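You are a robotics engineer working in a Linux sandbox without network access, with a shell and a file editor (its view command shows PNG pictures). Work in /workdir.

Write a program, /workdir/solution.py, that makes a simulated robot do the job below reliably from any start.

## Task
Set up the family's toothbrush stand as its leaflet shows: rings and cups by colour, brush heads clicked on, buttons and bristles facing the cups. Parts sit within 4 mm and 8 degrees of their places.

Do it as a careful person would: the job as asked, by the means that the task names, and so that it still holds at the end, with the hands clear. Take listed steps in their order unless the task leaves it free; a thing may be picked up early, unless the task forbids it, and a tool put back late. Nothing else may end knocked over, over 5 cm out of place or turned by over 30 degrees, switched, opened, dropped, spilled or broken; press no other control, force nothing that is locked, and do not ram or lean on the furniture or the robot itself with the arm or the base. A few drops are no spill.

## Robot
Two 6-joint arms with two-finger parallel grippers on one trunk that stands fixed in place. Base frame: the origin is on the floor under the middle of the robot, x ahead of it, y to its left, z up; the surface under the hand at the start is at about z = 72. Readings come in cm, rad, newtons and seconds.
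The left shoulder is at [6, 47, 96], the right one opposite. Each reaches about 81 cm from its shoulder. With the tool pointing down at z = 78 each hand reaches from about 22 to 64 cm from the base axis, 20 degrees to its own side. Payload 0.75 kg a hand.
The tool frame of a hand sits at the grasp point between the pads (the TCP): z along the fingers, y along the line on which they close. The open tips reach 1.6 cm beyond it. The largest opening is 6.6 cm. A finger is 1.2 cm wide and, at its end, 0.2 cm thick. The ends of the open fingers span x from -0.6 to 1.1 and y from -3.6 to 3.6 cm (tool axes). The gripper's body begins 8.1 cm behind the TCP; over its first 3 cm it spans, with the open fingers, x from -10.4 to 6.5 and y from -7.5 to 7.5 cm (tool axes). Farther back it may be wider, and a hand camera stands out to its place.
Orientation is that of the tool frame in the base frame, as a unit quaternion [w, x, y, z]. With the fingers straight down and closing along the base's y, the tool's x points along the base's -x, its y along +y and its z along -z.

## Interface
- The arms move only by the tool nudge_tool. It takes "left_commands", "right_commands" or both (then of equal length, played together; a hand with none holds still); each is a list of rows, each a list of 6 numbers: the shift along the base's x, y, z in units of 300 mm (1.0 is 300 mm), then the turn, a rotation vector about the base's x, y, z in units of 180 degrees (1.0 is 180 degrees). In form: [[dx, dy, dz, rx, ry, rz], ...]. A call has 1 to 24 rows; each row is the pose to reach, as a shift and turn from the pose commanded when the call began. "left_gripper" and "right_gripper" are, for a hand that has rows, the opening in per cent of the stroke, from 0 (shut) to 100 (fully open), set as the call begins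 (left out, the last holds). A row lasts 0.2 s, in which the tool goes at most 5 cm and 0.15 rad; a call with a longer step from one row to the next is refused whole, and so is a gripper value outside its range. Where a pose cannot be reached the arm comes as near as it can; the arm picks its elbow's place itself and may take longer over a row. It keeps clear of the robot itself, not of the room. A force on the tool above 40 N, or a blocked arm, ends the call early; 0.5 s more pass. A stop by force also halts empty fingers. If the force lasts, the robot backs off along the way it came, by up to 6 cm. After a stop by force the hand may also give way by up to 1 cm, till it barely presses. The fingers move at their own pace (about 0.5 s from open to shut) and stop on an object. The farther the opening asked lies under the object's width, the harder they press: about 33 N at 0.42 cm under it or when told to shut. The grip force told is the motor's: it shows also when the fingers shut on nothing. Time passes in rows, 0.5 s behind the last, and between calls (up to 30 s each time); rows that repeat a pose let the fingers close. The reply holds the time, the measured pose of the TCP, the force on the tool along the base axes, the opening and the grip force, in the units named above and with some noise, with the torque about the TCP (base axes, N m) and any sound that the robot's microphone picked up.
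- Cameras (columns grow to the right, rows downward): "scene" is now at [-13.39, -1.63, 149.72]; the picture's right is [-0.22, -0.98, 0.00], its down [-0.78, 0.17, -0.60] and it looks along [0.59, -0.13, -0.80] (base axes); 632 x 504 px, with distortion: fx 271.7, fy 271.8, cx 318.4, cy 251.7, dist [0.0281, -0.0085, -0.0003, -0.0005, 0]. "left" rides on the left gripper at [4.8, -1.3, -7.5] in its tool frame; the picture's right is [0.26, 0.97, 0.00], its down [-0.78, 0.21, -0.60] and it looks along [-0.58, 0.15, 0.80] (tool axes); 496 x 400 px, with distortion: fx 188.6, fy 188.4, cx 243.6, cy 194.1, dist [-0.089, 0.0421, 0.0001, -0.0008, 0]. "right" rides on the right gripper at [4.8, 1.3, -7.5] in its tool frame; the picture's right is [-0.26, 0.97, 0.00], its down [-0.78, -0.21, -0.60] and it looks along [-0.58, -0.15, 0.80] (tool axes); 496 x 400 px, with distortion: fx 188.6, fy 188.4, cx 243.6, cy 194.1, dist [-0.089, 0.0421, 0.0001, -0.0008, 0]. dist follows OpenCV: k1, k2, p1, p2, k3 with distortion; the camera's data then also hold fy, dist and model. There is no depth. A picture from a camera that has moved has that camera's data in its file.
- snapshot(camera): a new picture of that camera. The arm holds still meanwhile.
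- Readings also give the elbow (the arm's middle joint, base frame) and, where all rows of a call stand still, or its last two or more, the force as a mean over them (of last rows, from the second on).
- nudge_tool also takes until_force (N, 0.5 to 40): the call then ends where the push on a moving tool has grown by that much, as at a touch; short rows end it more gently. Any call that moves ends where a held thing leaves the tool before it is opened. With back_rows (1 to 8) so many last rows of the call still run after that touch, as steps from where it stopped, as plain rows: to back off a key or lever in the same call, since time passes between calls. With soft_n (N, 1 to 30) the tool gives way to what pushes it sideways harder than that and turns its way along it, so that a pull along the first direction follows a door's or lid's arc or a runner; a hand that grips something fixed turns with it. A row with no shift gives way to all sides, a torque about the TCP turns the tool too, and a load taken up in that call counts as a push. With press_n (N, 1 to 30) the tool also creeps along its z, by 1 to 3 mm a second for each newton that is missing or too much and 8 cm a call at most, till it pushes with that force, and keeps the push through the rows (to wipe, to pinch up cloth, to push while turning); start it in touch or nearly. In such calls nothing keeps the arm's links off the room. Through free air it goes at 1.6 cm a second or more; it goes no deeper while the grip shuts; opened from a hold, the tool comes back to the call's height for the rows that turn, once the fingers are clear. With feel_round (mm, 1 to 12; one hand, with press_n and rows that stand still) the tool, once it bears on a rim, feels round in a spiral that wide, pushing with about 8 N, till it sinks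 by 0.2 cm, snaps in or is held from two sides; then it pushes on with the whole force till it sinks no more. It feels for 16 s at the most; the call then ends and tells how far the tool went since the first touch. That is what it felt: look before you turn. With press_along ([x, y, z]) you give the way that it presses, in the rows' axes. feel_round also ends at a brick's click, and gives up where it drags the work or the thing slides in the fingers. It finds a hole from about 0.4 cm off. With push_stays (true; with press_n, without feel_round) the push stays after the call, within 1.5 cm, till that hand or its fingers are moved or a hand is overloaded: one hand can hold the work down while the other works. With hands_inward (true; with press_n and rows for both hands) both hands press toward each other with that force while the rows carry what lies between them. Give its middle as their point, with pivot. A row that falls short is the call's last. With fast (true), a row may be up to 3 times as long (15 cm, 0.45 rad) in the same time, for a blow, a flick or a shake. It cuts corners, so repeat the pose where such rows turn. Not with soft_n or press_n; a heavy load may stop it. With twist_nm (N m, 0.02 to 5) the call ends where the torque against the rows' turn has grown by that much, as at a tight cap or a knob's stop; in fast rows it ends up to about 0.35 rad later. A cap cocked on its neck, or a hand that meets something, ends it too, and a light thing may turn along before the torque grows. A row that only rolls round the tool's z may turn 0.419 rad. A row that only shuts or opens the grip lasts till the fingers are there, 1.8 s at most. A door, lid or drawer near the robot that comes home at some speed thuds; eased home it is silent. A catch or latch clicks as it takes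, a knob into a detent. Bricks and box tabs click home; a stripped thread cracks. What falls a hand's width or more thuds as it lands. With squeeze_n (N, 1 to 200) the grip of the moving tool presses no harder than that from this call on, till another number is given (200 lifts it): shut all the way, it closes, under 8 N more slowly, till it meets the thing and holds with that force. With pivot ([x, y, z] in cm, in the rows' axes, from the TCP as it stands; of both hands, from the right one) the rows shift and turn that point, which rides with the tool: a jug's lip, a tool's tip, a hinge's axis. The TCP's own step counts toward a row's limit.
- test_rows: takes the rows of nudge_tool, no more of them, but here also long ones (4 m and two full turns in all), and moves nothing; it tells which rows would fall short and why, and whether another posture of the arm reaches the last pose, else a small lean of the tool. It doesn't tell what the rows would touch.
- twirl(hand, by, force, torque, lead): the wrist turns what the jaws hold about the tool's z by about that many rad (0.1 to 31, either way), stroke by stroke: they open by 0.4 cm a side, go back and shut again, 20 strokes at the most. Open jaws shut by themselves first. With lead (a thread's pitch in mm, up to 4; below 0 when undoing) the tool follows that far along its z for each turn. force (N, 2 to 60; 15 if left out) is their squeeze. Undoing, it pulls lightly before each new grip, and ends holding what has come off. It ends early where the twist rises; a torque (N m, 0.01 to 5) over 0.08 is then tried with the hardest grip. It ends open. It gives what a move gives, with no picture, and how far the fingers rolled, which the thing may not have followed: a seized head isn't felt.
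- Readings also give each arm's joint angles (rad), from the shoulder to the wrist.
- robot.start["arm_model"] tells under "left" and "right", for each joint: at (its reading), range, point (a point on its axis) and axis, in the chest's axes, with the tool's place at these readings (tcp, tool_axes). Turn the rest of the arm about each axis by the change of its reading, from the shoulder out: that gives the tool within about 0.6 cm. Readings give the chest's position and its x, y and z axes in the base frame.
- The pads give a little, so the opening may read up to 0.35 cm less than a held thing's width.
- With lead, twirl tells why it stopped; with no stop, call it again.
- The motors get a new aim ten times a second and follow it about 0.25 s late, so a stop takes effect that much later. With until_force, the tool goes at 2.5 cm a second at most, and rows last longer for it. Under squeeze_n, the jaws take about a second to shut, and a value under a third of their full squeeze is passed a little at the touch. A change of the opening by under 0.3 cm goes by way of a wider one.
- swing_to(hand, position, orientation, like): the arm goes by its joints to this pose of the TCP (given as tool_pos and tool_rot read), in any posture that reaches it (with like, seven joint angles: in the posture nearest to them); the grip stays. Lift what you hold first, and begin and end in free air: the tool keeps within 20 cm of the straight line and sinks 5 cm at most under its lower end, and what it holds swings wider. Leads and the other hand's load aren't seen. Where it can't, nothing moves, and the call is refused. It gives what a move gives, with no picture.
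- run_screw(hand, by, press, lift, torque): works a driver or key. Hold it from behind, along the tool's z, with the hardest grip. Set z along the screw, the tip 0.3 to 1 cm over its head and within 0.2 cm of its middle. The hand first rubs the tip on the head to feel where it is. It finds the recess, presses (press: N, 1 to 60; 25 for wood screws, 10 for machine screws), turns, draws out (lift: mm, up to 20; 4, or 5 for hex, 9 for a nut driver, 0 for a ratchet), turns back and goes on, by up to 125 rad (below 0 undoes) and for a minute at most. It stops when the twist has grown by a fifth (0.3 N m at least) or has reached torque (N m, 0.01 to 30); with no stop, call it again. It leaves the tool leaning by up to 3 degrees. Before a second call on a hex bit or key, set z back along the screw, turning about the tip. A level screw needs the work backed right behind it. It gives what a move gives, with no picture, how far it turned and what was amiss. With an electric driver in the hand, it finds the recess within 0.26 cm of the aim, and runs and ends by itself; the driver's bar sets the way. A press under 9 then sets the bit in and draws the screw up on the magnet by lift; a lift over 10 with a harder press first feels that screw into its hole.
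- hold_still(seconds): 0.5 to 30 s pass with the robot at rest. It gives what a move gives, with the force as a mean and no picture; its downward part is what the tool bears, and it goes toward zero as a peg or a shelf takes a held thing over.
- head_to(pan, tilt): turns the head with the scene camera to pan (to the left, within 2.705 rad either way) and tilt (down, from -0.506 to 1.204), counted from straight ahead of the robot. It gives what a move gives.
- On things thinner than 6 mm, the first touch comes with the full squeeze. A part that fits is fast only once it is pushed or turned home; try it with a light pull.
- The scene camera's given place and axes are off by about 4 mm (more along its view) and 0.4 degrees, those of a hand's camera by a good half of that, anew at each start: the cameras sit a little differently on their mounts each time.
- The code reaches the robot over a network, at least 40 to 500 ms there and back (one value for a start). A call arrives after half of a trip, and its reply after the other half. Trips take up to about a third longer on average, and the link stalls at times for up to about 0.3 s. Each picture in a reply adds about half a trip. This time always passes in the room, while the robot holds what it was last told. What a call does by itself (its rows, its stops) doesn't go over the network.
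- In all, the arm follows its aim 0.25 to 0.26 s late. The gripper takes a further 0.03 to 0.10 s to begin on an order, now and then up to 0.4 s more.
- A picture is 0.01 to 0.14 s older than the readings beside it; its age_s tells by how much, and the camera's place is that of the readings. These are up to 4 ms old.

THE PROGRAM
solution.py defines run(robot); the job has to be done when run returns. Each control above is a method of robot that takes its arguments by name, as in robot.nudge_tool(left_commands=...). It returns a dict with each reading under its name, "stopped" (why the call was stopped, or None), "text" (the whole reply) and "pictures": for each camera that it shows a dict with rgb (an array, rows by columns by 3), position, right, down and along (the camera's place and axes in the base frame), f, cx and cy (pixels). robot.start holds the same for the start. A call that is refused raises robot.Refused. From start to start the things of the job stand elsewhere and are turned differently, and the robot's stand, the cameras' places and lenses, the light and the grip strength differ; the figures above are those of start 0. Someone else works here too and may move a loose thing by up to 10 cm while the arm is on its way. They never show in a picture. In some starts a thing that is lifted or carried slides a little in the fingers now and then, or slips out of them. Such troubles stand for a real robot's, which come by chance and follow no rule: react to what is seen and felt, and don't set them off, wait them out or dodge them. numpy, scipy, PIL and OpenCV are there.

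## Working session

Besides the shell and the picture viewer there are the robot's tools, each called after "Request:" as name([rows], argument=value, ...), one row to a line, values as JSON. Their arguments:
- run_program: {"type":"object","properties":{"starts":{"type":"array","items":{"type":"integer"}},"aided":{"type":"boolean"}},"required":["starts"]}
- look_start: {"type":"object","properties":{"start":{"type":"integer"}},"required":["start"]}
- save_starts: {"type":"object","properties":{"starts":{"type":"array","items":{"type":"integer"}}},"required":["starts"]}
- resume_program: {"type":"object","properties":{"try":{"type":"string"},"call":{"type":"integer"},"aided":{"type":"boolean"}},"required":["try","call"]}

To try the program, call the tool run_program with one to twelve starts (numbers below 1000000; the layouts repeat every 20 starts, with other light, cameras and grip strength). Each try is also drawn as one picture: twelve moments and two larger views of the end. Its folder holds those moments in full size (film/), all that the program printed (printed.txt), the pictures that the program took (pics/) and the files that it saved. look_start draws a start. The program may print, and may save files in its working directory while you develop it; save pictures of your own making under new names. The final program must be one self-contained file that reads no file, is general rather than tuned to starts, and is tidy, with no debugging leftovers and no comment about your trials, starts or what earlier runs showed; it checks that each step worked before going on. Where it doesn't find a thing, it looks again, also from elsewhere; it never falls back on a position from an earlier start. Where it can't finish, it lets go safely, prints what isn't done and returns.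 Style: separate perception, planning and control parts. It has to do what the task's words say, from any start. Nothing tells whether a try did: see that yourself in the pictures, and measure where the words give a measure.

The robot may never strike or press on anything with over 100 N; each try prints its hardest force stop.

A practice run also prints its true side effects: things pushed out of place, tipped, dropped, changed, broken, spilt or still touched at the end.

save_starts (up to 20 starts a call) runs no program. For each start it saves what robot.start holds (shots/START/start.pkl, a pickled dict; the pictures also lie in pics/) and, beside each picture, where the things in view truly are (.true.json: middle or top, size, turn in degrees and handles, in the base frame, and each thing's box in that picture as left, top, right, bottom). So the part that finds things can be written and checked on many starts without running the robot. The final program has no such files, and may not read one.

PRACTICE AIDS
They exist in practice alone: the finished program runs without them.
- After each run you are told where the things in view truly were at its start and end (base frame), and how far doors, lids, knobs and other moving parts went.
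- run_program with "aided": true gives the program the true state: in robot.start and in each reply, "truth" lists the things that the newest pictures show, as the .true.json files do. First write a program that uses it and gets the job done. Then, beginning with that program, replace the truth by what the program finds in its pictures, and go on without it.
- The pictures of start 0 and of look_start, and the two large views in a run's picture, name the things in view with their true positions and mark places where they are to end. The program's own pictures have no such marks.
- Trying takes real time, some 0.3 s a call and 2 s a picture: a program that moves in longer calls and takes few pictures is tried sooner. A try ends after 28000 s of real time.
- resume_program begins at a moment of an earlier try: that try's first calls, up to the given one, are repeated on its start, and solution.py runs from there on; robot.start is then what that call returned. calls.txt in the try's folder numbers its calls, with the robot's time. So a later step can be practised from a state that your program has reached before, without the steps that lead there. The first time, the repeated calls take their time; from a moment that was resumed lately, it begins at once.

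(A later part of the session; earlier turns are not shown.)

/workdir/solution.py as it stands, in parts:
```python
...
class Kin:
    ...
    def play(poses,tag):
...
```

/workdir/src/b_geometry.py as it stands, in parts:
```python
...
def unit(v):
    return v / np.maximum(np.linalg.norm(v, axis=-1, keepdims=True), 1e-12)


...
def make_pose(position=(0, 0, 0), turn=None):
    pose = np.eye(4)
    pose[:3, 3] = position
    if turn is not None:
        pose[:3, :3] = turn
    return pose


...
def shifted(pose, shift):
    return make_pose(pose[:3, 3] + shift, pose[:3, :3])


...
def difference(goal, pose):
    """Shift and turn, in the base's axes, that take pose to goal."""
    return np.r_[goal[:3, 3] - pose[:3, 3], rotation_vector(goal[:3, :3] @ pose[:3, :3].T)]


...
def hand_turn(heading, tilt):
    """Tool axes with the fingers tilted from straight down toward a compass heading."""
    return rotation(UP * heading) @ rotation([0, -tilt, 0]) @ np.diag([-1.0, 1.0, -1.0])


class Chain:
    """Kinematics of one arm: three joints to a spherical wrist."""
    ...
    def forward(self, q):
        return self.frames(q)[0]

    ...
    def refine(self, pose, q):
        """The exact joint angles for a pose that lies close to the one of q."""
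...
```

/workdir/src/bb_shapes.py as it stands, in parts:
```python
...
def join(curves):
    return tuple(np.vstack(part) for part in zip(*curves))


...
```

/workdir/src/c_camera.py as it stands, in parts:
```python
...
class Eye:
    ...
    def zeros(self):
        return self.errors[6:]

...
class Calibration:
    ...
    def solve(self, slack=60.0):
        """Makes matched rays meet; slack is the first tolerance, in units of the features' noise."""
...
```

```bash
cd /workdir; df -h . | tail -1; cat > src/g_control.py <<'E'


# ======================================================================================
# Control
# ======================================================================================

class Trouble(Exception):
    """A step did not go as planned; what is known has to be checked again."""


class Arm:
    """Drives one arm along joint paths, making up for its sag and for the play of its sticking joints."""

    STROKE = 6.6

    def __init__(self, side, start):
        self.side = side
        self.chain = Chain(start["arm_model"][side], make_pose(start["chest position"], np.transpose(start["chest axes"])))
        model_tool = self.chain.forward(np.array(start["arm_model"][side]["at"])[Chain.JOINTS])
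        self.eye = Eye(start["pictures"][side], self.chain, model_tool)
        self.read(start)
        self.aim = self.reading.copy()
        self.sag, self.play = np.zeros(6), np.array([5, 13, 10, 3, 2, 3]) / 1000
        self.doubts = np.array([np.diag([0.01, 0.25 * p]) ** 2 for p in self.play])

    def read(self, reply):
        q = np.array(reply[self.side + "_joint angles"])[Chain.JOINTS]
        self.reading = self.chain.refine(make_pose(reply[self.side + "_tool_pos"], self.chain.forward(q)[:3, :3]), q)
        self.opening = reply[self.side + "_opening"]
        self.force = np.array(reply[self.side + "_contact_force"])

    @property
    def joints(self):
        return self.reading + self.eye.zeros

    @property
    def tool(self):
        return self.chain.forward(self.joints)

    def aims(self, path, rests=2):
        """The joint aims that lead along a path and end in the middle of each joint's play."""
        path = np.array(path)
        steps = np.diff(np.vstack([self.joints, path]), axis=0)
        way, aims = np.zeros(6), []
        for q, step in zip(path - self.eye.zeros, steps):
            way = np.where(np.abs(step) > 3e-4, np.sign(step), way)
            aims.append(q + self.sag + way * self.play)
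        self.way, self.travel = way, np.abs(steps.sum(axis=0))
        return aims + [aims[-1]] * rests + [aims[-1] - way * self.play]

    def learn(self, goal):
        """Shares what a free move fell short between each joint's sag and its play."""
        for j, miss in enumerate(goal - self.joints):
            self.doubts[j] += np.diag([0.02 * self.travel.max() + 2e-4, 0.002 * self.travel.max() + 1e-4]) ** 2
            if self.way[j]:
                row = np.array([1.0, self.way[j]])
                gain = self.doubts[j] @ row / (row @ self.doubts[j] @ row + 7e-4 ** 2)
                self.sag[j] += gain[0] * miss
                self.play[j] = np.clip(self.play[j] + gain[1] * miss, 0, 0.025)
                self.doubts[j] -= np.outer(gain, row @ self.doubts[j])
E
cat > dev/rec.py <<'E'


class Recorder:
    def __init__(self, robot):
        self.robot, self.start, self.Refused, self.log = robot, robot.start, robot.Refused, [("start", {}, self.strip(robot.start))]

    def strip(self, reply):
        return {k: ({c: {**p, "rgb": cv2.imencode(".png", p["rgb"], [cv2.IMWRITE_PNG_COMPRESSION, 1])[1]} for c, p in v.items()} if k == "pictures" else v) for k, v in reply.items()}

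    def __getattr__(self, name):
        def call(**args):
            try:
                reply = getattr(self.robot, name)(**args)
            except self.Refused as error:
                self.log.append((name, args, str(error)))
                raise
            self.log.append((name, args, self.strip(reply)))
            return reply
        return call


real_run = run


def run(robot):
    import pickle, traceback
    recorder = Recorder(robot)
    DEBUG["recorder"] = recorder
    try:
        real_run(recorder)
    except Exception:
        print(traceback.format_exc())
    pickle.dump(recorder.log, open("log.pkl", "wb"))
E
cat > dev/exp1.py <<'E'

DEBUG={}
def run(robot):
    arms={s:Arm(s,robot.start) for s in SIDES}
    def readall(r):
        for a in arms.values():a.read(r)
    for s,a in arms.items():
        p=np.array(robot.start[s+'_tool_pos']);quat=robot.start[s+'_tool_rot']
        r=robot.swing_to(hand=s,position=list(map(float,p)),orientation=list(map(float,quat)),like=list(map(float,robot.start[s+'_joint angles'])))
        a.aim=a.chain.refine(make_pose(p,Rotation.from_quat(np.roll(quat,-1)).as_matrix()),a.reading);readall(r)
        print(s,r['t'],r['stopped'],((a.aim-a.reading)*1000).round(1))
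    def go(goals,rests=2,tag='',lin=False):
        paths={};n=1
        for s,T in goals.items():
            d=difference(T,arms[s].tool);n=max(n,int(np.ceil(max(np.linalg.norm(d[:3])/(1 if lin else 3.3),np.linalg.norm(d[3:])/.1))))
        for s,T in goals.items():
            a=arms[s];q=a.chain.solve(T);paths[s]=[a.joints+(q-a.joints)*(i+1)/n for i in range(n)]
        args={}
        for s in goals:
            a=arms[s];aims=a.aims(paths[s],rests);c=a.chain.forward(a.aim)
            args[s+'_commands']=[[float(x) for x in difference(a.chain.forward(q),c)/np.repeat([30,np.pi],3)] for q in aims];a.aim=aims[-1]
        r=robot.nudge_tool(**args);readall(r)
        if r['stopped'] or 'reach' in r['text']:print(r['text'])
        for s in goals:
            a=arms[s];e=paths[s][-1]-a.joints;a.learn(paths[s][-1])
            f=lambda v:' '.join('%5.1f'%x for x in v)
            print(tag,s[0],'mm',f(difference(goals[s],a.tool)[:3]*10),'| e',f(e*1e3*np.where(a.way==0,1,a.way)),'| sag',f(a.sag*1e3),'| play',f(a.play*1e3))
    def both(x,y,z,h,t): return {'left':make_pose([x,y,z],hand_turn(rad(h),rad(t))),'right':make_pose([x,-y,z],hand_turn(-rad(h),rad(t)))}
    robot.snapshot(camera='left');robot.snapshot(camera='right')
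    for k,p in enumerate([(50,15,94,10,20),(54,24,95,-35,30),(43,14,93,-50,40),(30,13,92,-15,35),(31,22,95,45,10),(40,34,97,50,25),(42,38,97,-70,10),(30,34,98,-5,0)]):
        go(both(*p),tag='survey')
        robot.snapshot(camera='left');robot.snapshot(camera='right')
    robot.snapshot(camera='scene')
    rng=np.random.default_rng(0)
    for base in ((57,13,93,-25,45),(34,14,93,0,45)):
        G=both(*base);go(G,tag='base');go(G,tag='again')
        for rests in (1,2,3):
            for size in (4,1,.2,.1):
                d=unit(rng.normal(size=3))*size*[1,.5,1]
                H={s:shifted(G[s],d*[1,1 if s=='left' else -1,1]) for s in G}
                go(H,rests,'r%d %.1f'%(rests,size),True);go(H,rests,'   again')
            b={s:a.tool for s,a in arms.items()};readall(robot.hold_still(seconds=5));print('creep',[(difference(a.tool,b[s])[:3]*10).round(1) for s,a in arms.items()])
E
cat > build.py <<'E'
import glob,sys,re
mode=sys.argv[1] if len(sys.argv)>1 else 'dev'
src=''.join(open(f).read() for f in sorted(glob.glob('/workdir/src/*.py')))
if mode=='final':
    src=''.join(l for l in src.splitlines(True) if '#DBG' not in l)
else:
    src+=open('/workdir/dev/dbg.py').read()
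    if mode!='dev': src+=open(mode).read()
    src+=open('/workdir/dev/rec.py').read()
open('/workdir/solution.py','w').write(src);compile(src,'solution.py','exec');print(len(src.splitlines()),'lines')
E
echo -e "\nDEBUG = {}" > dev/dbg.py; python3 build.py dev/exp1.py
```

```text
/dev/vda        252G  1.8G   80G   3% /
736 lines
```

Request:
run_program(starts=[0,14,11,6])

```text
start 0: the program ran to its end; ended at 24 s after 23 calls; force stops 0; side effects: none; picture: runs/007_start0/film.png
truly, at the start (base frame, cm): toothbrush handle middle [57.5, 22.0, 80.1], turned -65.0 degrees; blue name ring middle [27.2, -0.8, 73.0], turned -31.0 degrees; blue rinsing cup middle [42.8, -25.4, 76.8], turned -102.0 degrees; toothbrush handle middle [57.5, -20.5, 80.1], turned -130.0 degrees; pink name ring middle [25.7, 8.6, 72.4], turned 111.0 degrees; pink rinsing cup middle [29.2, 19.7, 76.8], turned -80.0 degrees; toothbrush handle middle [52.0, 27.2, 80.1], turned -105.0 degrees; green name ring middle [26.7, -6.8, 72.4], turned 157.0 degrees; green rinsing cup middle [38.7, 24.5, 76.8], turned 154.0 degrees; toothbrush handle middle [52.0, -25.2, 80.1], turned -35.0 degrees; yellow name ring middle [33.9, 3.0, 73.3], turned 28.0 degrees; yellow rinsing cup middle [32.3, -13.6, 76.8], turned 99.0 degrees; orange toothpaste tube middle [39.5, -17.1, 79.2], turned -4.0 degrees; brush head middle [38.3, 11.6, 76.7], turned -120.0 degrees; brush head middle [38.3, 4.4, 76.7], turned -70.0 degrees; brush head middle [38.4, -2.7, 76.7], turned -40.0 degrees
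truly, at the end (base frame, cm): toothbrush handle middle [57.5, 22.0, 80.1], turned -65.0 degrees; blue name ring middle [27.2, -0.8, 73.0], turned -31.0 degrees; blue rinsing cup middle [42.8, -25.4, 76.8], turned -102.0 degrees; toothbrush handle middle [57.5, -20.5, 80.1], turned -130.0 degrees; pink name ring middle [25.7, 8.6, 72.4], turned 111.0 degrees; pink rinsing cup middle [29.2, 19.7, 76.8], turned -80.0 degrees; toothbrush handle middle [52.0, 27.2, 80.1], turned -105.0 degrees; green name ring middle [26.7, -6.8, 72.4], turned 157.0 degrees; green rinsing cup middle [38.7, 24.5, 76.8], turned 154.0 degrees; toothbrush handle middle [52.0, -25.2, 80.1], turned -35.0 degrees; yellow name ring middle [33.9, 3.0, 73.3], turned 28.0 degrees; yellow rinsing cup middle [32.3, -13.6, 76.8], turned 99.0 degrees; orange toothpaste tube middle [39.5, -17.1, 79.2], turned -4.0 degrees; brush head middle [38.3, 11.6, 76.7], turned -120.0 degrees; brush head middle [38.3, 4.4, 76.7], turned -70.0 degrees; brush head middle [38.4, -2.7, 76.7], turned -40.0 degrees
.3 -2.4]
survey l mm   0.6  -2.8  13.8 | e  -4.4 -22.4   4.1   5.2   2.5   6.9 | sag   4.3 -20.7  -3.9  -5.1  -2.5   6.9 | play   4.9  11.3  10.2   3.0   2.0   3.1
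survey r mm   3.6   2.5  14.6 | e  -1.3 -15.8  19.1  -0.9  -3.7  -2.6 | sag  -1.3 -14.6 -18.2   0.9   3.6  -2.6 | play   5.0  11.9  10.8   3.0   2.0   3.0
survey l mm   1.9   0.9   3.7 | e   5.7   0.9 -10.6  10.1  -9.1  15.1 | sag  -1.3 -21.5 -14.2   4.9   6.5  -8.0 | play   5.0  11.4   9.9   3.2   1.9   3.3
survey r mm  -1.5   1.4   0.4 | e  -2.7   4.9   7.8   5.4   8.3   3.2 | sag   1.3 -19.3 -10.6   6.2  -4.6  -5.8 | play   4.9  12.1  11.1   3.1   2.1   3.0
survey l mm   2.5   1.4  -3.1 | e  -2.8  -8.4  -2.2 -12.8   5.9 -17.2 | sag  -3.6 -13.3 -16.3  -7.6   0.8   8.8 | play   4.4  11.3   9.9   3.0   2.0   3.0
survey r mm   2.0  -1.5  -3.1 | e  -1.8  -8.1  -4.2 -23.7  -0.4 -25.6 | sag  -0.1 -11.4 -14.8 -17.0  -4.2  19.3 | play   4.6  12.0  11.0   2.8   2.1   2.7
survey l mm  -2.7  -0.0  -2.5 | e   2.0  -1.3   3.1 -12.2  -3.2 -10.9 | sag  -1.6 -12.0 -13.3   4.3  -2.4  -1.8 | play   4.5  11.3   9.9   2.8   1.9   2.8
survey r mm  -3.4  -2.6  -3.0 | e   2.4   1.3   6.4 -16.8   5.4 -22.6 | sag   2.3 -12.7  -8.5  -0.6   1.0  -2.8 | play   4.6  12.0  11.1   2.4   2.2   2.2
survey l mm  -0.1   0.9  -1.1 | e   0.2  -4.0   0.7  -3.1   5.1  -3.1 | sag  -1.8  -8.0 -13.9   1.8   2.7  -4.9 | play   4.5  11.2  10.1   2.1   2.0   2.8
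survey r mm   1.1  -1.0  -1.4 | e   4.5  -6.3   3.1  -0.1   4.1   5.6 | sag  -1.4  -6.5 -10.8  -0.6   5.0   2.7 | play   5.5  11.9  11.8   2.4   2.2   2.3
survey l mm  -1.1   0.5  -0.0 | e  -2.6   2.7   4.5   5.4  -1.3  -8.1 | sag   0.8 -10.6 -10.9  -1.8   3.4   0.2 | play   4.5  11.2  11.6   3.9   1.5   0.0
survey r mm  -0.5   2.3   3.4 | e  -6.6   9.6   0.2   2.3   2.1  -0.9 | sag   5.0 -15.9 -10.7  -2.2   3.7   3.3 | play   5.4  12.1  11.9   3.1   3.0   2.0
Traceback (most recent call last):
  File "solution.py", line 733, in run
    real_run(recorder)
    ~~~~~~~~^^^^^^^^^^
  File "solution.py", line 692, in run
    go(both(*p),tag='survey')
    ~~^^^^^^^^^^^^^^^^^^^^^^^
  File "solution.py", line 683, in go
    r=robot.nudge_tool(**args);readall(r)
  File "solution.py", line 716, in call
    reply = getattr(self.robot, name)(**args)
Refused: the rows must be a list of 1 to 24 entries

start 14: the program ran to its end; ended at 24 s after 23 calls; force stops 0; side effects: none; picture: runs/007_start14/film.png
truly, at the start (base frame, cm): toothbrush handle middle [57.5, 27.0, 80.1], turned -65.0 degrees; blue name ring middle [25.8, 5.9, 72.4], turned 81.0 degrees; blue rinsing cup middle [41.5, -15.5, 76.8], turned 125.0 degrees; toothbrush handle middle [57.5, -15.5, 80.1], turned -130.0 degrees; pink name ring middle [26.4, 17.3, 72.4], turned -145.0 degrees; pink rinsing cup middle [32.5, 23.5, 76.8], turned -90.0 degrees; toothbrush handle middle [52.0, 32.2, 80.1], turned -105.0 degrees; green name ring middle [34.7, -2.2, 73.3], turned 175.0 degrees; green rinsing cup middle [42.0, 27.9, 76.8], turned -33.0 degrees; toothbrush handle middle [52.0, -20.2, 80.1], turned -35.0 degrees; yellow name ring middle [33.2, 10.8, 73.3], turned -177.0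 degrees; yellow rinsing cup middle [32.7, -9.4, 76.8], turned 176.0 degrees; orange toothpaste tube middle [71.5, -19.8, 73.0], turned 89.0 degrees; brush head middle [38.3, 16.6, 76.7], turned -120.0 degrees; brush head middle [38.3, 9.4, 76.7], turned -70.0 degrees; brush head middle [38.4, 2.3, 76.7], turned -40.0 degrees
truly, at the end (base frame, cm): toothbrush handle middle [57.5, 27.0, 80.1], turned -65.0 degrees; blue name ring middle [25.8, 5.9, 72.4], turned 81.0 degrees; blue rinsing cup middle [41.5, -15.5, 76.8], turned 125.0 degrees; toothbrush handle middle [57.5, -15.5, 80.1], turned -130.0 degrees; pink name ring middle [26.4, 17.3, 72.4], turned -145.0 degrees; pink rinsing cup middle [32.5, 23.5, 76.8], turned -90.0 degrees; toothbrush handle middle [52.0, 32.2, 80.1], turned -105.0 degrees; green name ring middle [34.7, -2.2, 73.3], turned 175.0 degrees; green rinsing cup middle [42.0, 27.9, 76.8], turned -33.0 degrees; toothbrush handle middle [52.0, -20.2, 80.1], turned -35.0 degrees; yellow name ring middle [33.2, 10.8, 73.3], turned -177.0 degrees; yellow rinsing cup middle [32.7, -9.4, 76.8], turned 176.0 degrees; orange toothpaste tube middle [71.5, -19.8, 73.0], turned 89.0 degrees; brush head middle [38.3, 16.6, 76.7], turned -120.0 degrees; brush head middle [38.3, 9.4, 76.7], turned -70.0 degrees; brush head middle [38.4, 2.3, 76.7], turned -40.0 degrees
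.3 -1. ]
survey l mm   0.0  -2.5  14.1 | e  -3.7 -22.0   7.0   1.3  -4.1  -3.6 | sag   3.6 -20.4  -6.7  -1.2   4.0  -3.6 | play   4.9  11.4  10.3   3.0   2.0   3.0
survey r mm   0.8   2.5  15.5 | e  -2.3 -25.3   5.6  -0.9   0.4   0.0 | sag   2.2 -23.9  -5.3   0.9  -0.4   0.0 | play   5.0  11.6  10.2   3.0   2.0   3.0
survey l mm   3.3   0.9   3.3 | e   4.9   1.2  -5.3   3.9   6.8  -2.8 | sag  -1.3 -21.5 -11.8   2.6  -2.7  -0.9 | play   5.0  11.5  10.2   3.1   2.0   2.9
survey r mm   2.8   0.5  -0.4 | e  -0.3  -8.8 -12.0  -4.8  -2.0  -0.1 | sag   2.6 -15.4 -17.0  -3.8   1.6   0.1 | play   5.0  11.2   9.8   2.9   2.0   3.0
survey l mm   0.0  -0.2  -2.4 | e   0.5  -5.1   0.7   1.0   3.9   0.2 | sag  -0.8 -16.6 -11.1   3.6  -6.5  -1.1 | play   5.1  11.4  10.2   3.1   2.1   2.9
survey r mm   0.9  -2.2  -2.0 | e  -2.7  -2.3   1.5 -11.3  -0.1 -20.5 | sag   0.4 -13.2 -15.6 -14.9   1.7  20.2 | play   4.4  11.2   9.8   2.8   2.0   2.8
survey l mm   1.6   2.0  -1.6 | e  -3.7  -3.8   1.0   5.4   3.5  -1.8 | sag  -4.5 -12.8 -10.2  -1.7  -3.1  -2.8 | play   5.1  11.4  10.2   3.2   2.2   2.9
survey r mm  -2.1  -2.1  -3.1 | e   0.8  -0.4   6.9  -8.6   0.3 -11.0 | sag   1.3 -12.8  -8.7  -6.4   2.0   9.5 | play   4.4  11.2   9.9   2.6   2.0   2.5
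survey l mm  -1.8   0.3  -1.7 | e  -2.9  -2.1  -3.4  -0.1   1.8   3.1 | sag  -2.2 -10.7  -7.6  -1.8  -1.3   0.2 | play   4.5  11.4   9.4   3.2   2.2   2.9
survey r mm  -0.8   0.7  -1.3 | e  -0.3  -3.9   0.8   4.9   1.3  -7.4 | sag   1.5  -8.9  -9.3  -2.6   3.3   2.2 | play   4.4  11.2  10.1   3.6   2.0   2.4
survey l mm   0.5  -1.3  -1.1 | e  -4.2  -4.9  -0.9   5.6   2.0  -5.2 | sag   1.9  -6.0  -8.2  -5.6  -2.5   3.5 | play   4.4  11.3   9.1   4.9   2.9   1.0
survey r mm  -0.4   0.9   0.4 | e  -3.6   3.0   2.9   2.8   3.0  -1.2 | sag   5.1 -11.9  -7.4  -4.4   1.4   2.9 | play   4.3  11.2  11.1   4.5   3.1   2.0
Traceback (most recent call last):
  File "solution.py", line 733, in run
    real_run(recorder)
    ~~~~~~~~^^^^^^^^^^
  File "solution.py", line 692, in run
    go(both(*p),tag='survey')
    ~~^^^^^^^^^^^^^^^^^^^^^^^
  File "solution.py", line 683, in go
    r=robot.nudge_tool(**args);readall(r)
  File "solution.py", line 716, in call
    reply = getattr(self.robot, name)(**args)
Refused: the rows must be a list of 1 to 24 entries

start 11: the program ran to its end; ended at 20 s after 23 calls; force stops 0; side effects: none; picture: runs/007_start11/film.png
truly, at the start (base frame, cm): toothbrush handle middle [57.5, 32.0, 80.1], turned -65.0 degrees; blue name ring middle [34.1, 6.7, 73.3], turned -26.0 degrees; blue rinsing cup middle [45.3, -24.9, 74.6], turned 158.0 degrees; toothbrush handle middle [57.5, -10.5, 80.1], turned -130.0 degrees; pink name ring middle [28.1, 20.7, 73.3], turned 52.0 degrees; pink rinsing cup middle [28.7, 28.9, 76.8], turned 143.0 degrees; toothbrush handle middle [52.0, 37.2, 80.1], turned -105.0 degrees; green name ring middle [34.0, 1.3, 73.3], turned 163.0 degrees; green rinsing cup middle [39.9, 34.1, 76.8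], turned 5.0 degrees; toothbrush handle middle [52.0, -15.2, 80.1], turned -35.0 degrees; yellow name ring middle [26.8, 9.0, 72.4], turned 128.0 degrees; yellow rinsing cup middle [31.7, -9.3, 76.8], turned 1.0 degrees; orange toothpaste tube middle [37.5, -28.8, 78.3], turned 159.0 degrees; brush head middle [38.3, 21.6, 76.7], turned -120.0 degrees; brush head middle [38.3, 14.4, 76.7], turned -70.0 degrees; brush head middle [38.4, 7.3, 76.7], turned -40.0 degrees
truly, at the end (base frame, cm): toothbrush handle middle [57.5, 32.0, 80.1], turned -65.0 degrees; blue name ring middle [34.1, 6.7, 73.3], turned -26.0 degrees; blue rinsing cup middle [45.3, -24.9, 74.6], turned 158.0 degrees; toothbrush handle middle [57.5, -10.5, 80.1], turned -130.0 degrees; pink name ring middle [28.1, 20.7, 73.3], turned 52.0 degrees; pink rinsing cup middle [28.7, 28.9, 76.8], turned 143.0 degrees; toothbrush handle middle [52.0, 37.2, 80.1], turned -105.0 degrees; green name ring middle [34.0, 1.3, 73.3], turned 163.0 degrees; green rinsing cup middle [39.9, 34.1, 76.8], turned 5.0 degrees; toothbrush handle middle [52.0, -15.2, 80.1], turned -35.0 degrees; yellow name ring middle [26.8, 9.0, 72.4], turned 128.0 degrees; yellow rinsing cup middle [31.7, -9.3, 76.8], turned 1.0 degrees; orange toothpaste tube middle [37.5, -28.8, 78.3], turned 159.0 degrees; brush head middle [38.3, 21.6, 76.7], turned -120.0 degrees; brush head middle [38.3, 14.4, 76.7], turned -70.0 degrees; brush head middle [38.4, 7.3, 76.7], turned -40.0 degrees
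.2  1.3]
survey l mm   2.7  -1.3  14.6 | e   0.7 -22.8   6.2   3.5   3.9   0.6 | sag  -0.7 -21.1  -5.9  -3.4  -3.9   0.6 | play   5.0  11.3  10.3   3.0   2.0   3.0
survey r mm   0.5   3.1  14.3 | e  -4.4 -23.5   3.9   3.2   3.4  -0.7 | sag   4.3 -22.2  -3.7  -3.2  -3.4   0.7 | play   4.9  11.7  10.1   3.0   2.0   3.0
survey l mm   1.1  -1.7   2.2 | e  -2.2  -1.3  -8.9  -1.0  -3.2  -0.0 | sag   1.5 -19.8 -14.5  -4.4  -0.7   0.7 | play   5.0  11.3  10.0   3.0   2.0   3.0
survey r mm   2.6  -0.9   1.5 | e   4.4  -3.7  -9.9   3.2  -3.9   0.0 | sag   0.0 -18.7 -13.4  -0.0   0.5   0.6 | play   5.0  11.6   9.8   3.1   2.0   3.0
survey l mm   0.8   1.1  -0.6 | e  -2.3   0.1   3.9   4.1   7.9  -5.3 | sag  -0.3 -19.9 -10.7  -0.4  -8.5   5.8 | play   4.5  11.3  10.1   3.1   2.1   2.9
survey r mm   1.7  -3.0  -2.2 | e  -6.3  -3.4  -0.1  -7.0  -3.3  -1.0 | sag  -5.0 -15.3 -13.5  -6.8   3.7   1.6 | play   3.7  11.5   9.8   3.0   1.9   3.0
survey l mm   0.4   2.5  -3.2 | e  -1.2  -6.4   1.2   0.3   7.9  -1.6 | sag  -1.5 -13.5  -9.6  -0.7  -0.7   4.3 | play   4.5  11.2  10.1   3.1   2.2   2.9
survey r mm  -3.6   0.8  -2.0 | e   8.2  -1.2   4.7  -0.1  -1.7   7.0 | sag   3.2 -14.2  -8.8  -6.8   2.0   8.5 | play   3.8  11.5   9.9   3.0   1.9   3.1
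survey l mm  -0.8   0.8  -1.9 | e  -1.2  -0.6  -6.0  -2.2  -3.4  -3.4 | sag  -0.6 -12.9  -5.0  -2.4  -4.0   0.9 | play   4.3  11.2   8.7   2.6   2.2   2.9
survey r mm   0.5  -0.4  -1.3 | e   5.8  -4.3   1.4   6.8   0.4  -8.4 | sag  -1.5 -10.0  -9.9  -1.4   2.3   0.2 | play   4.9  11.5  10.2   4.4   1.9   3.0
survey l mm   1.0  -0.3   0.5 | e   0.2  -4.4  -7.2   0.6  -5.5  -1.8 | sag  -0.8  -8.7  -9.8  -2.8  -0.6   2.0 | play   4.3  11.1   6.3   2.8   0.2   2.2
survey r mm   0.0   2.4   0.5 | e  -5.1  -1.0  -3.0  -0.1   0.3   1.9 | sag   3.5  -9.0 -11.9  -1.4   2.1  -1.0 | play   4.9  11.5   9.2   4.4   2.0   3.8
Traceback (most recent call last):
  File "solution.py", line 733, in run
    real_run(recorder)
    ~~~~~~~~^^^^^^^^^^
  File "solution.py", line 692, in run
    go(both(*p),tag='survey')
    ~~^^^^^^^^^^^^^^^^^^^^^^^
  File "solution.py", line 683, in go
    r=robot.nudge_tool(**args);readall(r)
  File "solution.py", line 716, in call
    reply = getattr(self.robot, name)(**args)
Refused: the rows must be a list of 1 to 24 entries

start 6: the program ran to its end; ended at 22 s after 23 calls; force stops 0; side effects: none; picture: runs/007_start6/film.png
truly, at the start (base frame, cm): toothbrush handle middle [57.5, 32.0, 80.1], turned -65.0 degrees; blue name ring middle [26.4, 5.2, 72.4], turned 82.0 degrees; blue rinsing cup middle [47.4, -25.3, 75.9], turned 143.0 degrees; toothbrush handle middle [57.5, -10.5, 80.1], turned -130.0 degrees; pink name ring middle [26.6, 16.2, 72.4], turned -123.0 degrees; pink rinsing cup middle [32.3, 30.6, 76.8], turned 66.0 degrees; toothbrush handle middle [52.0, 37.2, 80.1], turned -105.0 degrees; green name ring middle [33.1, 1.8, 73.3], turned -134.0 degrees; green rinsing cup middle [44.7, 33.6, 76.8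], turned 28.0 degrees; toothbrush handle middle [52.0, -15.2, 80.1], turned -35.0 degrees; yellow name ring middle [34.3, 14.2, 73.3], turned -3.0 degrees; yellow rinsing cup middle [30.6, -5.0, 76.8], turned 17.0 degrees; orange toothpaste tube middle [43.2, -6.0, 79.2], turned 92.0 degrees; brush head middle [38.3, 21.6, 76.7], turned -120.0 degrees; brush head middle [38.3, 14.4, 76.7], turned -70.0 degrees; brush head middle [38.4, 7.3, 76.7], turned -40.0 degrees
truly, at the end (base frame, cm): toothbrush handle middle [57.5, 32.0, 80.1], turned -65.0 degrees; blue name ring middle [26.4, 5.2, 72.4], turned 82.0 degrees; blue rinsing cup middle [47.4, -25.3, 75.9], turned 143.0 degrees; toothbrush handle middle [57.5, -10.5, 80.1], turned -130.0 degrees; pink name ring middle [26.6, 16.2, 72.4], turned -123.0 degrees; pink rinsing cup middle [32.3, 30.6, 76.8], turned 66.0 degrees; toothbrush handle middle [52.0, 37.2, 80.1], turned -105.0 degrees; green name ring middle [33.1, 1.8, 73.3], turned -134.0 degrees; green rinsing cup middle [44.7, 33.6, 76.8], turned 28.0 degrees; toothbrush handle middle [52.0, -15.2, 80.1], turned -35.0 degrees; yellow name ring middle [34.3, 14.2, 73.3], turned -3.0 degrees; yellow rinsing cup middle [30.6, -5.0, 76.8], turned 17.0 degrees; orange toothpaste tube middle [43.2, -6.0, 79.2], turned 92.0 degrees; brush head middle [38.3, 21.6, 76.7], turned -120.0 degrees; brush head middle [38.3, 14.4, 76.7], turned -70.0 degrees; brush head middle [38.4, 7.3, 76.7], turned -40.0 degrees
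.5  1.5]
survey l mm   2.5  -1.7  13.6 | e  -0.4 -20.4   7.1   3.3   3.4   1.5 | sag  -0.4 -19.3  -6.8  -3.3  -3.4   1.5 | play   5.0  11.9  10.2   3.0   2.0   3.0
survey r mm   1.7   3.3  16.6 | e  -3.2 -22.2 -14.5   1.1  -4.6   2.3 | sag   3.2 -20.9 -14.0  -1.1   4.6  -2.3 | play   5.0  11.8   9.5   3.0   2.0   3.0
survey l mm   2.1  -1.0   2.1 | e   0.0  -3.3 -11.5  -1.0  -3.7   0.6 | sag  -0.4 -16.1 -17.9  -4.2   0.3   0.9 | play   5.0  11.8   9.9   3.0   2.0   3.0
survey r mm  -0.9   0.2  -2.9 | e  -2.1  -1.1   8.4  -1.0   9.9  -6.4 | sag   5.2 -19.9  -5.7  -2.0  -5.2   4.0 | play   4.9  11.7   9.6   3.0   2.1   3.0
survey l mm  -0.1   3.2  -2.7 | e  -5.0   0.8  10.0   6.2   6.4   5.7 | sag  -4.4 -16.9  -8.1   1.8  -6.0  -4.7 | play   4.0  11.8  10.0   3.1   2.1   3.1
survey r mm   2.0  -1.6  -1.1 | e  -3.9  -3.6  -2.5  -6.8  -0.3  -8.2 | sag   2.1 -16.3  -8.1  -8.7  -4.9  12.0 | play   4.2  11.7   9.5   2.9   2.1   2.9
survey l mm  -0.6  -0.8  -1.4 | e   4.2  -4.8   0.4  10.8   0.7  11.4 | sag  -0.3 -12.1  -7.8  -8.7  -5.3   6.5 | play   4.0  11.7  10.0   3.3   2.1   3.3
survey r mm  -0.2  -1.4  -1.8 | e  -1.0  -3.4  -1.5  -8.6   6.1 -13.4 | sag   1.1 -12.9  -9.6  -0.4   1.1  -1.1 | play   4.2  11.6   9.5   2.7   2.2   2.6
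survey l mm  -1.8   0.5  -1.8 | e   0.0  -3.4  -1.4   4.8   5.5  -3.6 | sag  -0.3  -8.7  -6.7  -5.0   0.2   2.9 | play   4.0  11.7   9.7   4.4   2.1   3.3
survey r mm  -0.4   0.0  -2.2 | e  -0.8  -4.5  -2.0  -0.1  -2.0   2.0 | sag   1.8  -8.5  -8.1  -0.4  -0.9   0.8 | play   4.0  11.6   9.0   2.7   2.2   2.6
survey l mm   1.9  -0.9   0.5 | e   4.1  -2.0  -5.9  -4.4   3.8   8.0 | sag  -4.2  -6.8 -10.6  -2.0  -2.2  -2.0 | play   4.1  11.7   7.8   3.0   3.6   6.3
survey r mm   0.0  -0.2   0.4 | e  -0.9   0.7  -0.3   2.6  -1.3  -1.0 | sag   2.7  -9.1  -8.3  -2.2  -0.1   1.4 | play   4.0  11.6   9.0   3.5   1.7   2.2
Traceback (most recent call last):
  File "solution.py", line 733, in run
    real_run(recorder)
    ~~~~~~~~^^^^^^^^^^
  File "solution.py", line 692, in run
    go(both(*p),tag='survey')
    ~~^^^^^^^^^^^^^^^^^^^^^^^
  File "solution.py", line 683, in go
    r=robot.nudge_tool(**args);readall(r)
  File "solution.py", line 716, in call
    reply = getattr(self.robot, name)(**args)
Refused: the rows must be a list of 1 to 24 entries
```

```bash
cd /workdir; python3 - <<'E'
s=open('dev/exp1.py').read()
s=s.replace("""        args={}
        for s in goals:
            a=arms[s];aims=a.aims(paths[s],rests);c=a.chain.forward(a.aim)
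            args[s+'_commands']=[[float(x) for x in difference(a.chain.forward(q),c)/np.repeat([30,np.pi],3)] for q in aims];a.aim=aims[-1]
        r=robot.nudge_tool(**args);readall(r)
""","""        AA={s:arms[s].aims(paths[s],rests) for s in goals};N=n+rests+1
        for idx in np.array_split(np.arange(N),-(-N//24)):
            args={}
            for s in goals:
                a=arms[s];aims=[AA[s][i] for i in idx];c=a.chain.forward(a.aim)
                args[s+'_commands']=[[float(x) for x in difference(a.chain.forward(q),c)/np.repeat([30,np.pi],3)] for q in aims];a.aim=aims[-1]
            r=robot.nudge_tool(**args);readall(r)
""")
open('dev/exp1.py','w').write(s)
E
cat > dev/dbg.py <<'E'


DEBUG = {}
real_print = print


def print(*args):
    with open("log.txt", "a") as file:
        real_print(*args, file=file)
E
python3 build.py dev/exp1.py; head -2 runs/007_start0/printed.txt;head -2 runs/007_start6/printed.txt
```

```text
745 lines
left 1.0 None [ 0.5 -7.1 -0.6 -0.3 -0.3  0.7]
right 1.9 None [-0.8 -4.8 -1.   1.   0.3 -2.4]
left 0.9 None [-0.7 -6.  -1.8  1.2 -0.1 -0.8]
right 1.8 None [ 0.6 -5.3 -4.8  0.8  0.5  1.5]
```

Request:
run_program(starts=[14,11])

```text
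start 14: the program ran to its end; ended at 162 s after 88 calls; force stops 0; side effects: none; picture: runs/008_start14/film.png
truly, at the start (base frame, cm): toothbrush handle middle [57.5, 27.0, 80.1], turned -65.0 degrees; blue name ring middle [25.8, 5.9, 72.4], turned 81.0 degrees; blue rinsing cup middle [41.5, -15.5, 76.8], turned 125.0 degrees; toothbrush handle middle [57.5, -15.5, 80.1], turned -130.0 degrees; pink name ring middle [26.4, 17.3, 72.4], turned -145.0 degrees; pink rinsing cup middle [32.5, 23.5, 76.8], turned -90.0 degrees; toothbrush handle middle [52.0, 32.2, 80.1], turned -105.0 degrees; green name ring middle [34.7, -2.2, 73.3], turned 175.0 degrees; green rinsing cup middle [42.0, 27.9, 76.8], turned -33.0 degrees; toothbrush handle middle [52.0, -20.2, 80.1], turned -35.0 degrees; yellow name ring middle [33.2, 10.8, 73.3], turned -177.0 degrees; yellow rinsing cup middle [32.7, -9.4, 76.8], turned 176.0 degrees; orange toothpaste tube middle [71.5, -19.8, 73.0], turned 89.0 degrees; brush head middle [38.3, 16.6, 76.7], turned -120.0 degrees; brush head middle [38.3, 9.4, 76.7], turned -70.0 degrees; brush head middle [38.4, 2.3, 76.7], turned -40.0 degrees
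truly, at the end (base frame, cm): toothbrush handle middle [57.5, 27.0, 80.1], turned -65.0 degrees; blue name ring middle [25.8, 5.9, 72.4], turned 81.0 degrees; blue rinsing cup middle [41.5, -15.5, 76.8], turned 125.0 degrees; toothbrush handle middle [57.5, -15.5, 80.1], turned -130.0 degrees; pink name ring middle [26.4, 17.3, 72.4], turned -145.0 degrees; pink rinsing cup middle [32.5, 23.5, 76.8], turned -90.0 degrees; toothbrush handle middle [52.0, 32.2, 80.1], turned -105.0 degrees; green name ring middle [34.7, -2.2, 73.3], turned 175.0 degrees; green rinsing cup middle [42.0, 27.9, 76.8], turned -33.0 degrees; toothbrush handle middle [52.0, -20.2, 80.1], turned -35.0 degrees; yellow name ring middle [33.2, 10.8, 73.3], turned -177.0 degrees; yellow rinsing cup middle [32.7, -9.4, 76.8], turned 176.0 degrees; orange toothpaste tube middle [71.5, -19.8, 73.0], turned 89.0 degrees; brush head middle [38.3, 16.6, 76.7], turned -120.0 degrees; brush head middle [38.3, 9.4, 76.7], turned -70.0 degrees; brush head middle [38.4, 2.3, 76.7], turned -40.0 degrees

start 11: the program ran to its end; ended at 150 s after 88 calls; force stops 0; side effects: none; picture: runs/008_start11/film.png
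truly, at the start (base frame, cm): toothbrush handle middle [57.5, 32.0, 80.1], turned -65.0 degrees; blue name ring middle [34.1, 6.7, 73.3], turned -26.0 degrees; blue rinsing cup middle [45.3, -24.9, 74.6], turned 158.0 degrees; toothbrush handle middle [57.5, -10.5, 80.1], turned -130.0 degrees; pink name ring middle [28.1, 20.7, 73.3], turned 52.0 degrees; pink rinsing cup middle [28.7, 28.9, 76.8], turned 143.0 degrees; toothbrush handle middle [52.0, 37.2, 80.1], turned -105.0 degrees; green name ring middle [34.0, 1.3, 73.3], turned 163.0 degrees; green rinsing cup middle [39.9, 34.1, 76.8], turned 5.0 degrees; toothbrush handle middle [52.0, -15.2, 80.1], turned -35.0 degrees; yellow name ring middle [26.8, 9.0, 72.4], turned 128.0 degrees; yellow rinsing cup middle [31.7, -9.3, 76.8], turned 1.0 degrees; orange toothpaste tube middle [37.5, -28.8, 78.3], turned 159.0 degrees; brush head middle [38.3, 21.6, 76.7], turned -120.0 degrees; brush head middle [38.3, 14.4, 76.7], turned -70.0 degrees; brush head middle [38.4, 7.3, 76.7], turned -40.0 degrees
truly, at the end (base frame, cm): toothbrush handle middle [57.5, 32.0, 80.1], turned -65.0 degrees; blue name ring middle [34.1, 6.7, 73.3], turned -26.0 degrees; blue rinsing cup middle [45.3, -24.9, 74.6], turned 158.0 degrees; toothbrush handle middle [57.5, -10.5, 80.1], turned -130.0 degrees; pink name ring middle [28.1, 20.7, 73.3], turned 52.0 degrees; pink rinsing cup middle [28.7, 28.9, 76.8], turned 143.0 degrees; toothbrush handle middle [52.0, 37.2, 80.1], turned -105.0 degrees; green name ring middle [34.0, 1.3, 73.3], turned 163.0 degrees; green rinsing cup middle [39.9, 34.1, 76.8], turned 5.0 degrees; toothbrush handle middle [52.0, -15.2, 80.1], turned -35.0 degrees; yellow name ring middle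 [26.8, 9.0, 72.4], turned 128.0 degrees; yellow rinsing cup middle [31.7, -9.3, 76.8], turned 1.0 degrees; orange toothpaste tube middle [37.5, -28.8, 78.3], turned 159.0 degrees; brush head middle [38.3, 21.6, 76.7], turned -120.0 degrees; brush head middle [38.3, 14.4, 76.7], turned -70.0 degrees; brush head middle [38.4, 7.3, 76.7], turned -40.0 degrees
```

```bash
cd /workdir; grep -v "^survey" runs/008_start14/log.txt | grep -v " r mm" | cut -c1-175 | head -64
```

```text
left 0.9 None [-0.3 -5.  -4.8  1.3  3.1 -0.6]
right 1.9 None [ -0.3 -10.7  -1.1   0.4  -3.5  -0.6]
base l mm   1.1   1.3   9.5 | e  -2.3 -15.2   3.1  -0.9  -7.4  -3.8 | sag  -2.9 -15.4 -14.6   2.5   6.3  -4.0 | play   4.8   5.8   9.2   4.6   2.6   2.9
again l mm  -3.3  -2.5   5.7 | e  -4.7  14.7  -8.7   8.7  -4.8   9.6 | sag  -0.6 -22.8 -10.1   6.9   3.9  -8.8 | play   2.4  13.1   8.5   9.0   0.2   7.7
r1 4.0 l mm   0.4  -2.1   1.0 | e   1.6  -2.5   5.8   2.9  -1.6  -2.3 | sag   0.8 -20.6 -15.4   9.4   2.5  -6.8 | play   2.5  13.0   8.6   9.1   0.1   7.6
   again l mm  -0.5   0.6  -2.0 | e   1.1  -1.0  -9.9 -15.4   9.8   4.8 | sag   1.4 -21.1 -10.3   1.6  -2.4  -4.4 | play   2.6  12.6   8.4   8.6   3.1   9.0
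r1 1.0 l mm   0.6  -1.8   1.4 | e   1.5   0.8  -2.8   4.5   6.2   3.0 | sag   2.7 -20.4 -11.7  -2.0  -7.9  -1.7 | play   2.6  12.7   7.1   9.1   3.4   9.1
   again l mm  -0.3   0.4  -1.2 | e  -0.3   0.1  -3.9   4.8   4.1   4.5 | sag   2.6 -20.3  -9.9  -4.3  -9.9   0.5 | play   2.6  12.7   5.3   9.4   3.5   9.3
r1 0.2 l mm   1.2   4.5  -1.6 | e   7.7  -0.0   0.2 -10.9  -8.9  -5.7 | sag  -1.6 -20.3  -9.8   2.2  -4.5  -2.9 | play   4.9  12.7   5.3   9.0   3.3   9.1
   again l mm  -1.2  -0.8  -0.0 | e  -4.4  -0.8   0.5 -16.8   4.3 -15.9 | sag   0.1 -20.3  -9.8  -6.0  -2.3   4.8 | play   4.3  12.7   5.3   3.5   4.5   4.7
r1 0.1 l mm  -0.5  -0.8   1.3 | e  -0.2   1.7  -2.9 -15.5   3.2  -9.7 | sag   0.1 -21.3 -11.5   2.2  -0.6  -0.4 | play   4.3  12.8   5.1   1.4   4.8   3.5
   again l mm   0.0  -0.6   1.3 | e  -0.2   1.3   1.8   6.1  -0.3   9.3 | sag   0.1 -22.0 -12.4   5.2  -0.8  -4.9 | play   4.3  12.9   5.5   2.6   4.8   5.2
creep [array([-0.4, -0.1,  0.4]), array([-1.5,  0.6, -1.1])]
r2 4.0 l mm  -0.4   1.7  -3.0 | e  -1.8  -2.5   3.1  -1.1  -1.8  -0.9 | sag  -1.7 -19.5  -9.5   6.2   0.9  -5.8 | play   4.2  12.9   5.6   2.6   4.7   5.1
   again l mm   0.4  -2.3   1.6 | e  -1.8   0.6  -3.3  -4.1  -5.5  -5.7 | sag  -0.8 -19.3 -11.2   4.2  -1.8  -2.9 | play   3.6  13.1   5.5   1.3   3.0   3.3
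r2 1.0 l mm   0.3  -0.2   1.6 | e   1.2  -1.7   2.3   8.4   0.4   9.4 | sag  -1.9 -20.9 -13.3  12.2  -1.5 -11.9 | play   3.6  13.0   5.7   1.5   3.0   3.6
   again l mm   0.1   1.9  -0.1 | e   0.9   1.7  -2.1 -12.7   4.0  -8.8 | sag  -2.4 -21.8 -12.2   5.3   0.7  -7.1 | play   3.7  13.5   5.6   1.2   3.1   3.4
r2 0.2 l mm  -0.2  -1.3  -0.0 | e  -1.0   1.4   1.8   3.4  -2.1   4.5 | sag  -1.6 -20.9 -13.5   7.8  -0.8 -10.4 | play   3.6  13.7   5.6   1.3   3.0   3.5
   again l mm  -0.4  -0.3   1.6 | e   0.9  -4.0  -4.0  -7.8   5.6  -9.7 | sag  -1.2 -22.6 -11.7   4.2  -3.5  -5.9 | play   3.9  13.4   5.5   1.1   4.9   3.2
r2 0.1 l mm  -1.3   0.7  -1.4 | e   1.7   0.7  -3.0   8.8  -5.4  10.0 | sag  -0.6 -22.9 -10.4   0.0  -1.5  -1.1 | play   4.2  13.6   5.5   4.1   4.0   6.6
   again l mm  -1.3  -0.3  -1.4 | e  -0.3   0.8   4.9 -11.0  -4.3 -10.6 | sag  -0.7 -23.2  -8.0   4.1  -3.2  -5.0 | play   4.2  13.7   7.3   2.2   3.2   4.8
creep [array([-0.2, -0.1,  0.2]), array([0.7, 0.2, 1.3])]
r3 4.0 l mm  -0.5  -1.8   1.9 | e  -2.5  -2.4  -0.2  -2.3   3.7  -3.6 | sag   1.5 -25.3  -7.9   2.1  -6.4  -1.8 | play   4.0  13.6   7.3   2.1   3.3   4.7
   again l mm  -0.0   1.5  -0.3 | e  -2.1   0.2  -2.5  -6.5  -9.2  -7.2 | sag   0.5 -25.4  -7.9   5.3  -1.9  -5.4 | play   3.5  13.6   7.3   0.5   3.0   2.9
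r3 1.0 l mm   0.9  -0.7   0.1 | e   1.0  -2.6  -2.2  14.4  -4.0  11.4 | sag   1.4 -23.0  -9.8  -8.0  -5.4   5.1 | play   3.6  13.6   7.2   0.9   2.8   3.2
   again l mm  -1.8  -0.9  -2.4 | e   1.1   2.0  -0.7 -15.8  -2.6  -8.9 | sag   2.1 -21.9  -9.4   1.0  -4.0  -0.0 | play   3.6  14.0   7.0   0.5   2.1   3.0
r3 0.2 l mm   1.9   0.7   2.0 | e   3.6  -1.0   2.3   1.3  -4.7   5.2 | sag  -0.2 -22.6 -10.9   1.8  -7.0  -3.2 | play   4.3  14.0   7.2   0.8   1.6   4.1
   again l mm  -0.8  -0.7  -1.0 | e  -2.5  -1.8   1.6  -3.9  -4.5  -6.5 | sag   0.8 -21.7 -11.6   0.3  -5.0  -0.6 | play   4.1  13.6   7.3   0.3   0.6   3.3
r3 0.1 l mm   0.4   1.0   0.1 | e   1.6  -1.2  -2.7  -4.8  -3.6  -0.5 | sag   0.1 -22.3 -10.4  -1.7  -6.5  -0.4 | play   4.2  13.4   7.2   0.0   0.1   3.3
   again l mm  -0.4   1.6  -1.2 | e   1.2   0.2   1.0   0.0  -6.1  -0.1 | sag  -0.4 -22.3 -10.0  -1.8  -4.3  -0.5 | play   4.2  13.5   7.4   0.0   0.0   3.3
creep [array([0. , 0.2, 0.2]), array([0.1, 0.1, 0.5])]
base l mm   1.2   1.4  -4.2 | e  -1.6 -12.2   0.0   7.6   4.6   4.5 | sag  -1.9 -10.2 -10.0  -9.3   0.3   3.9 | play   4.2  13.3   7.4   0.1   0.0   3.3
again l mm  -0.1  -0.1   2.7 | e   1.3  -8.2   0.8  -2.7  -2.8  -3.0 | sag  -2.5 -14.4 -10.0  -7.7  -1.3   2.2 | play   4.8   9.3   7.4   0.0   0.0   3.3
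r1 4.0 l mm  -1.6  -0.0  -0.2 | e   3.4   0.5  -0.0   3.7   3.7   2.9 | sag   0.4 -14.8 -10.0  -5.7   2.0   0.6 | play   5.1   9.4   7.4   1.6   0.1   4.5
   again l mm  -0.1   0.8  -0.2 | e  -1.3   2.0   2.5   1.0  -1.4   0.4 | sag  -0.2 -15.7 -10.0  -5.3   1.3   0.4 | play   5.0   9.5   7.4   1.8   0.0   4.6
r1 1.0 l mm  -1.2   0.3  -0.9 | e  -0.9  -1.2  -3.1  -2.6   2.3  -0.8 | sag   0.5 -16.7  -7.3  -3.5   0.0  -0.2 | play   4.9   9.3   7.2   1.2   1.0   4.4
   again l mm   0.1   0.9   0.0 | e  -0.8   1.8   3.4  -4.2   0.9  -2.1 | sag   0.1 -17.6  -5.6  -5.4  -0.3   0.8 | play   4.7   9.9   8.7   0.0   1.2   3.6
r1 0.2 l mm   1.0  -1.1   0.1 | e  -0.7  -4.5  -6.3   1.3  -2.2  -0.7 | sag  -0.3 -14.9  -9.1  -6.1   1.0   0.4 | play   4.6   9.4   7.8   0.2   1.0   3.5
   again l mm   0.2  -0.1  -1.3 | e   0.9   2.6  -1.0   2.9  -3.2  -1.8 | sag  -0.7 -13.7  -8.7  -7.3  -0.5   1.2 | play   4.8   9.9   7.6   0.5   0.0   3.1
r1 0.1 l mm  -0.3   0.2  -0.8 | e  -0.1   0.2   2.2   1.1  -2.3   3.2 | sag  -0.7 -13.7  -8.0  -7.7  -1.2   2.3 | play   4.8   9.9   7.9   0.5   0.0   3.6
   again l mm  -0.2   0.2  -0.4 | e   0.3   0.6   0.5   0.4  -0.6   0.1 | sag  -0.7 -13.7  -7.8  -7.8  -1.0   2.3 | play   4.8   9.9   8.0   0.6   0.0   3.6
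creep [array([ 0.1, -0.1,  0.2]), array([0. , 0.3, 0.3])]
r2 4.0 l mm  -0.9  -0.6   0.0 | e  -2.2  -0.1   0.8   2.1  -1.6   2.1 | sag   1.2 -13.7  -8.5  -6.1   0.3   0.5 | play   4.7   9.9   8.0   0.7   0.0   3.7
   again l mm  -0.4   2.2  -1.0 | e  -1.1  -1.2  -4.4   0.7   3.6  -3.4 | sag   0.6 -13.7  -6.4  -5.8   2.1   2.2 | play   4.5   9.9   7.9   0.8   0.8   3.6
r2 1.0 l mm   1.3  -2.3   1.8 | e  -1.1  -2.4  -9.4  -0.2   0.2  -0.8 | sag  -0.4 -11.5 -14.6  -6.0   2.2   1.5 | play   4.4   9.9   7.3   0.8   0.8   3.6
   again l mm  -1.0   0.8  -0.9 | e  -0.5  -1.3  -3.6   2.4  -1.0  -0.8 | sag  -0.1 -12.2 -12.8  -6.0   2.2   1.9 | play   4.3   9.5   6.4   0.8   0.8   3.4
r2 0.2 l mm  -0.6   0.2  -1.3 | e   0.3   0.1  -3.3  -0.3   4.5  -0.0 | sag  -0.3 -12.1 -11.2  -5.8  -0.4   1.9 | play   4.3   9.5   6.0   0.7   1.7   3.3
   again l mm  -0.0   1.3  -0.4 | e  -0.7   0.1   0.9   1.2  -4.0  -1.7 | sag  -0.3 -12.1 -10.8  -5.3   1.1   1.9 | play   4.3   9.5   6.2   0.9   1.3   3.3
r2 0.1 l mm  -0.4  -0.8  -0.0 | e  -1.1   1.1   2.5  -2.3  -0.6   2.1 | sag   0.2 -11.7 -11.7  -4.5   1.3   1.0 | play   4.3   9.6   6.5   0.5   1.2   3.7
   again l mm  -0.6   0.2  -0.0 | e   1.4  -2.1  -4.3  -5.1  -2.1  -6.9 | sag   0.8 -12.4 -10.4  -6.1   0.5   3.2 | play   4.6   9.5   6.1   0.0   0.7   2.9
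creep [array([-0. , -0.2,  0.3]), array([0. , 0.2, 0.2])]
r3 4.0 l mm   0.4   0.7   0.8 | e  -2.4   3.2  -1.2   0.5  -1.6   0.9 | sag  -1.3 -15.1  -9.4  -5.7  -0.9   2.4 | play   4.5   9.7   6.1   0.0   0.6   2.9
   again l mm  -0.5   0.4  -0.9 | e  -0.6  -1.6   0.2   1.0  -2.4   0.6 | sag  -1.0 -14.3  -9.3  -5.2   0.3   2.1 | play   4.3   9.6   6.1   0.0   0.1   3.0
r3 1.0 l mm   1.0   1.0   0.6 | e   3.3  -3.5   4.0   5.5   3.7  -6.2 | sag  -4.0 -17.4  -5.7 -10.1  -3.1  -3.4 | play   4.4   9.4   6.2   0.3   0.2   2.6
   again l mm  -1.1  -1.5  -1.0 | e  -5.8  -5.9  -3.1   3.7  -5.2  -6.2 | sag  -1.0 -14.4  -7.3 -12.0  -0.4  -0.2 | play   4.3   7.7   6.1   0.5   0.1   0.9
r3 0.2 l mm  -0.6   0.4  -1.6 | e   0.5   1.6  -1.3   4.1  -1.4  -0.0 | sag  -1.3 -13.5  -6.6  -9.7  -1.2  -0.2 | play   4.3   8.0   5.9   1.5   0.0   0.9
   again l mm  -0.1  -0.9  -0.3 | e   0.5   1.2  -2.3   3.1   2.7   0.6 | sag  -1.5 -13.0  -7.5  -8.5  -2.3  -0.2 | play   4.3   8.0   5.4   1.9   0.5   0.9
r3 0.1 l mm  -0.6   0.1   1.2 | e   0.9  -4.3  -1.8  -0.5  -0.3   3.0 | sag  -1.1 -14.6  -6.8  -8.7  -2.4   1.2 | play   4.6   7.8   5.1   1.8   0.5   1.5
   again l mm  -0.8   0.6   0.1 | e   1.2   2.1   2.4  -0.0   1.5   4.1 | sag  -0.7 -15.4  -6.0  -8.7  -2.4   2.6 | play   4.8   8.3   5.5   1.8   0.5   2.0
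creep [array([-0.1,  0.2,  0.2]), array([0.1, 0.3, 0.4])]
```

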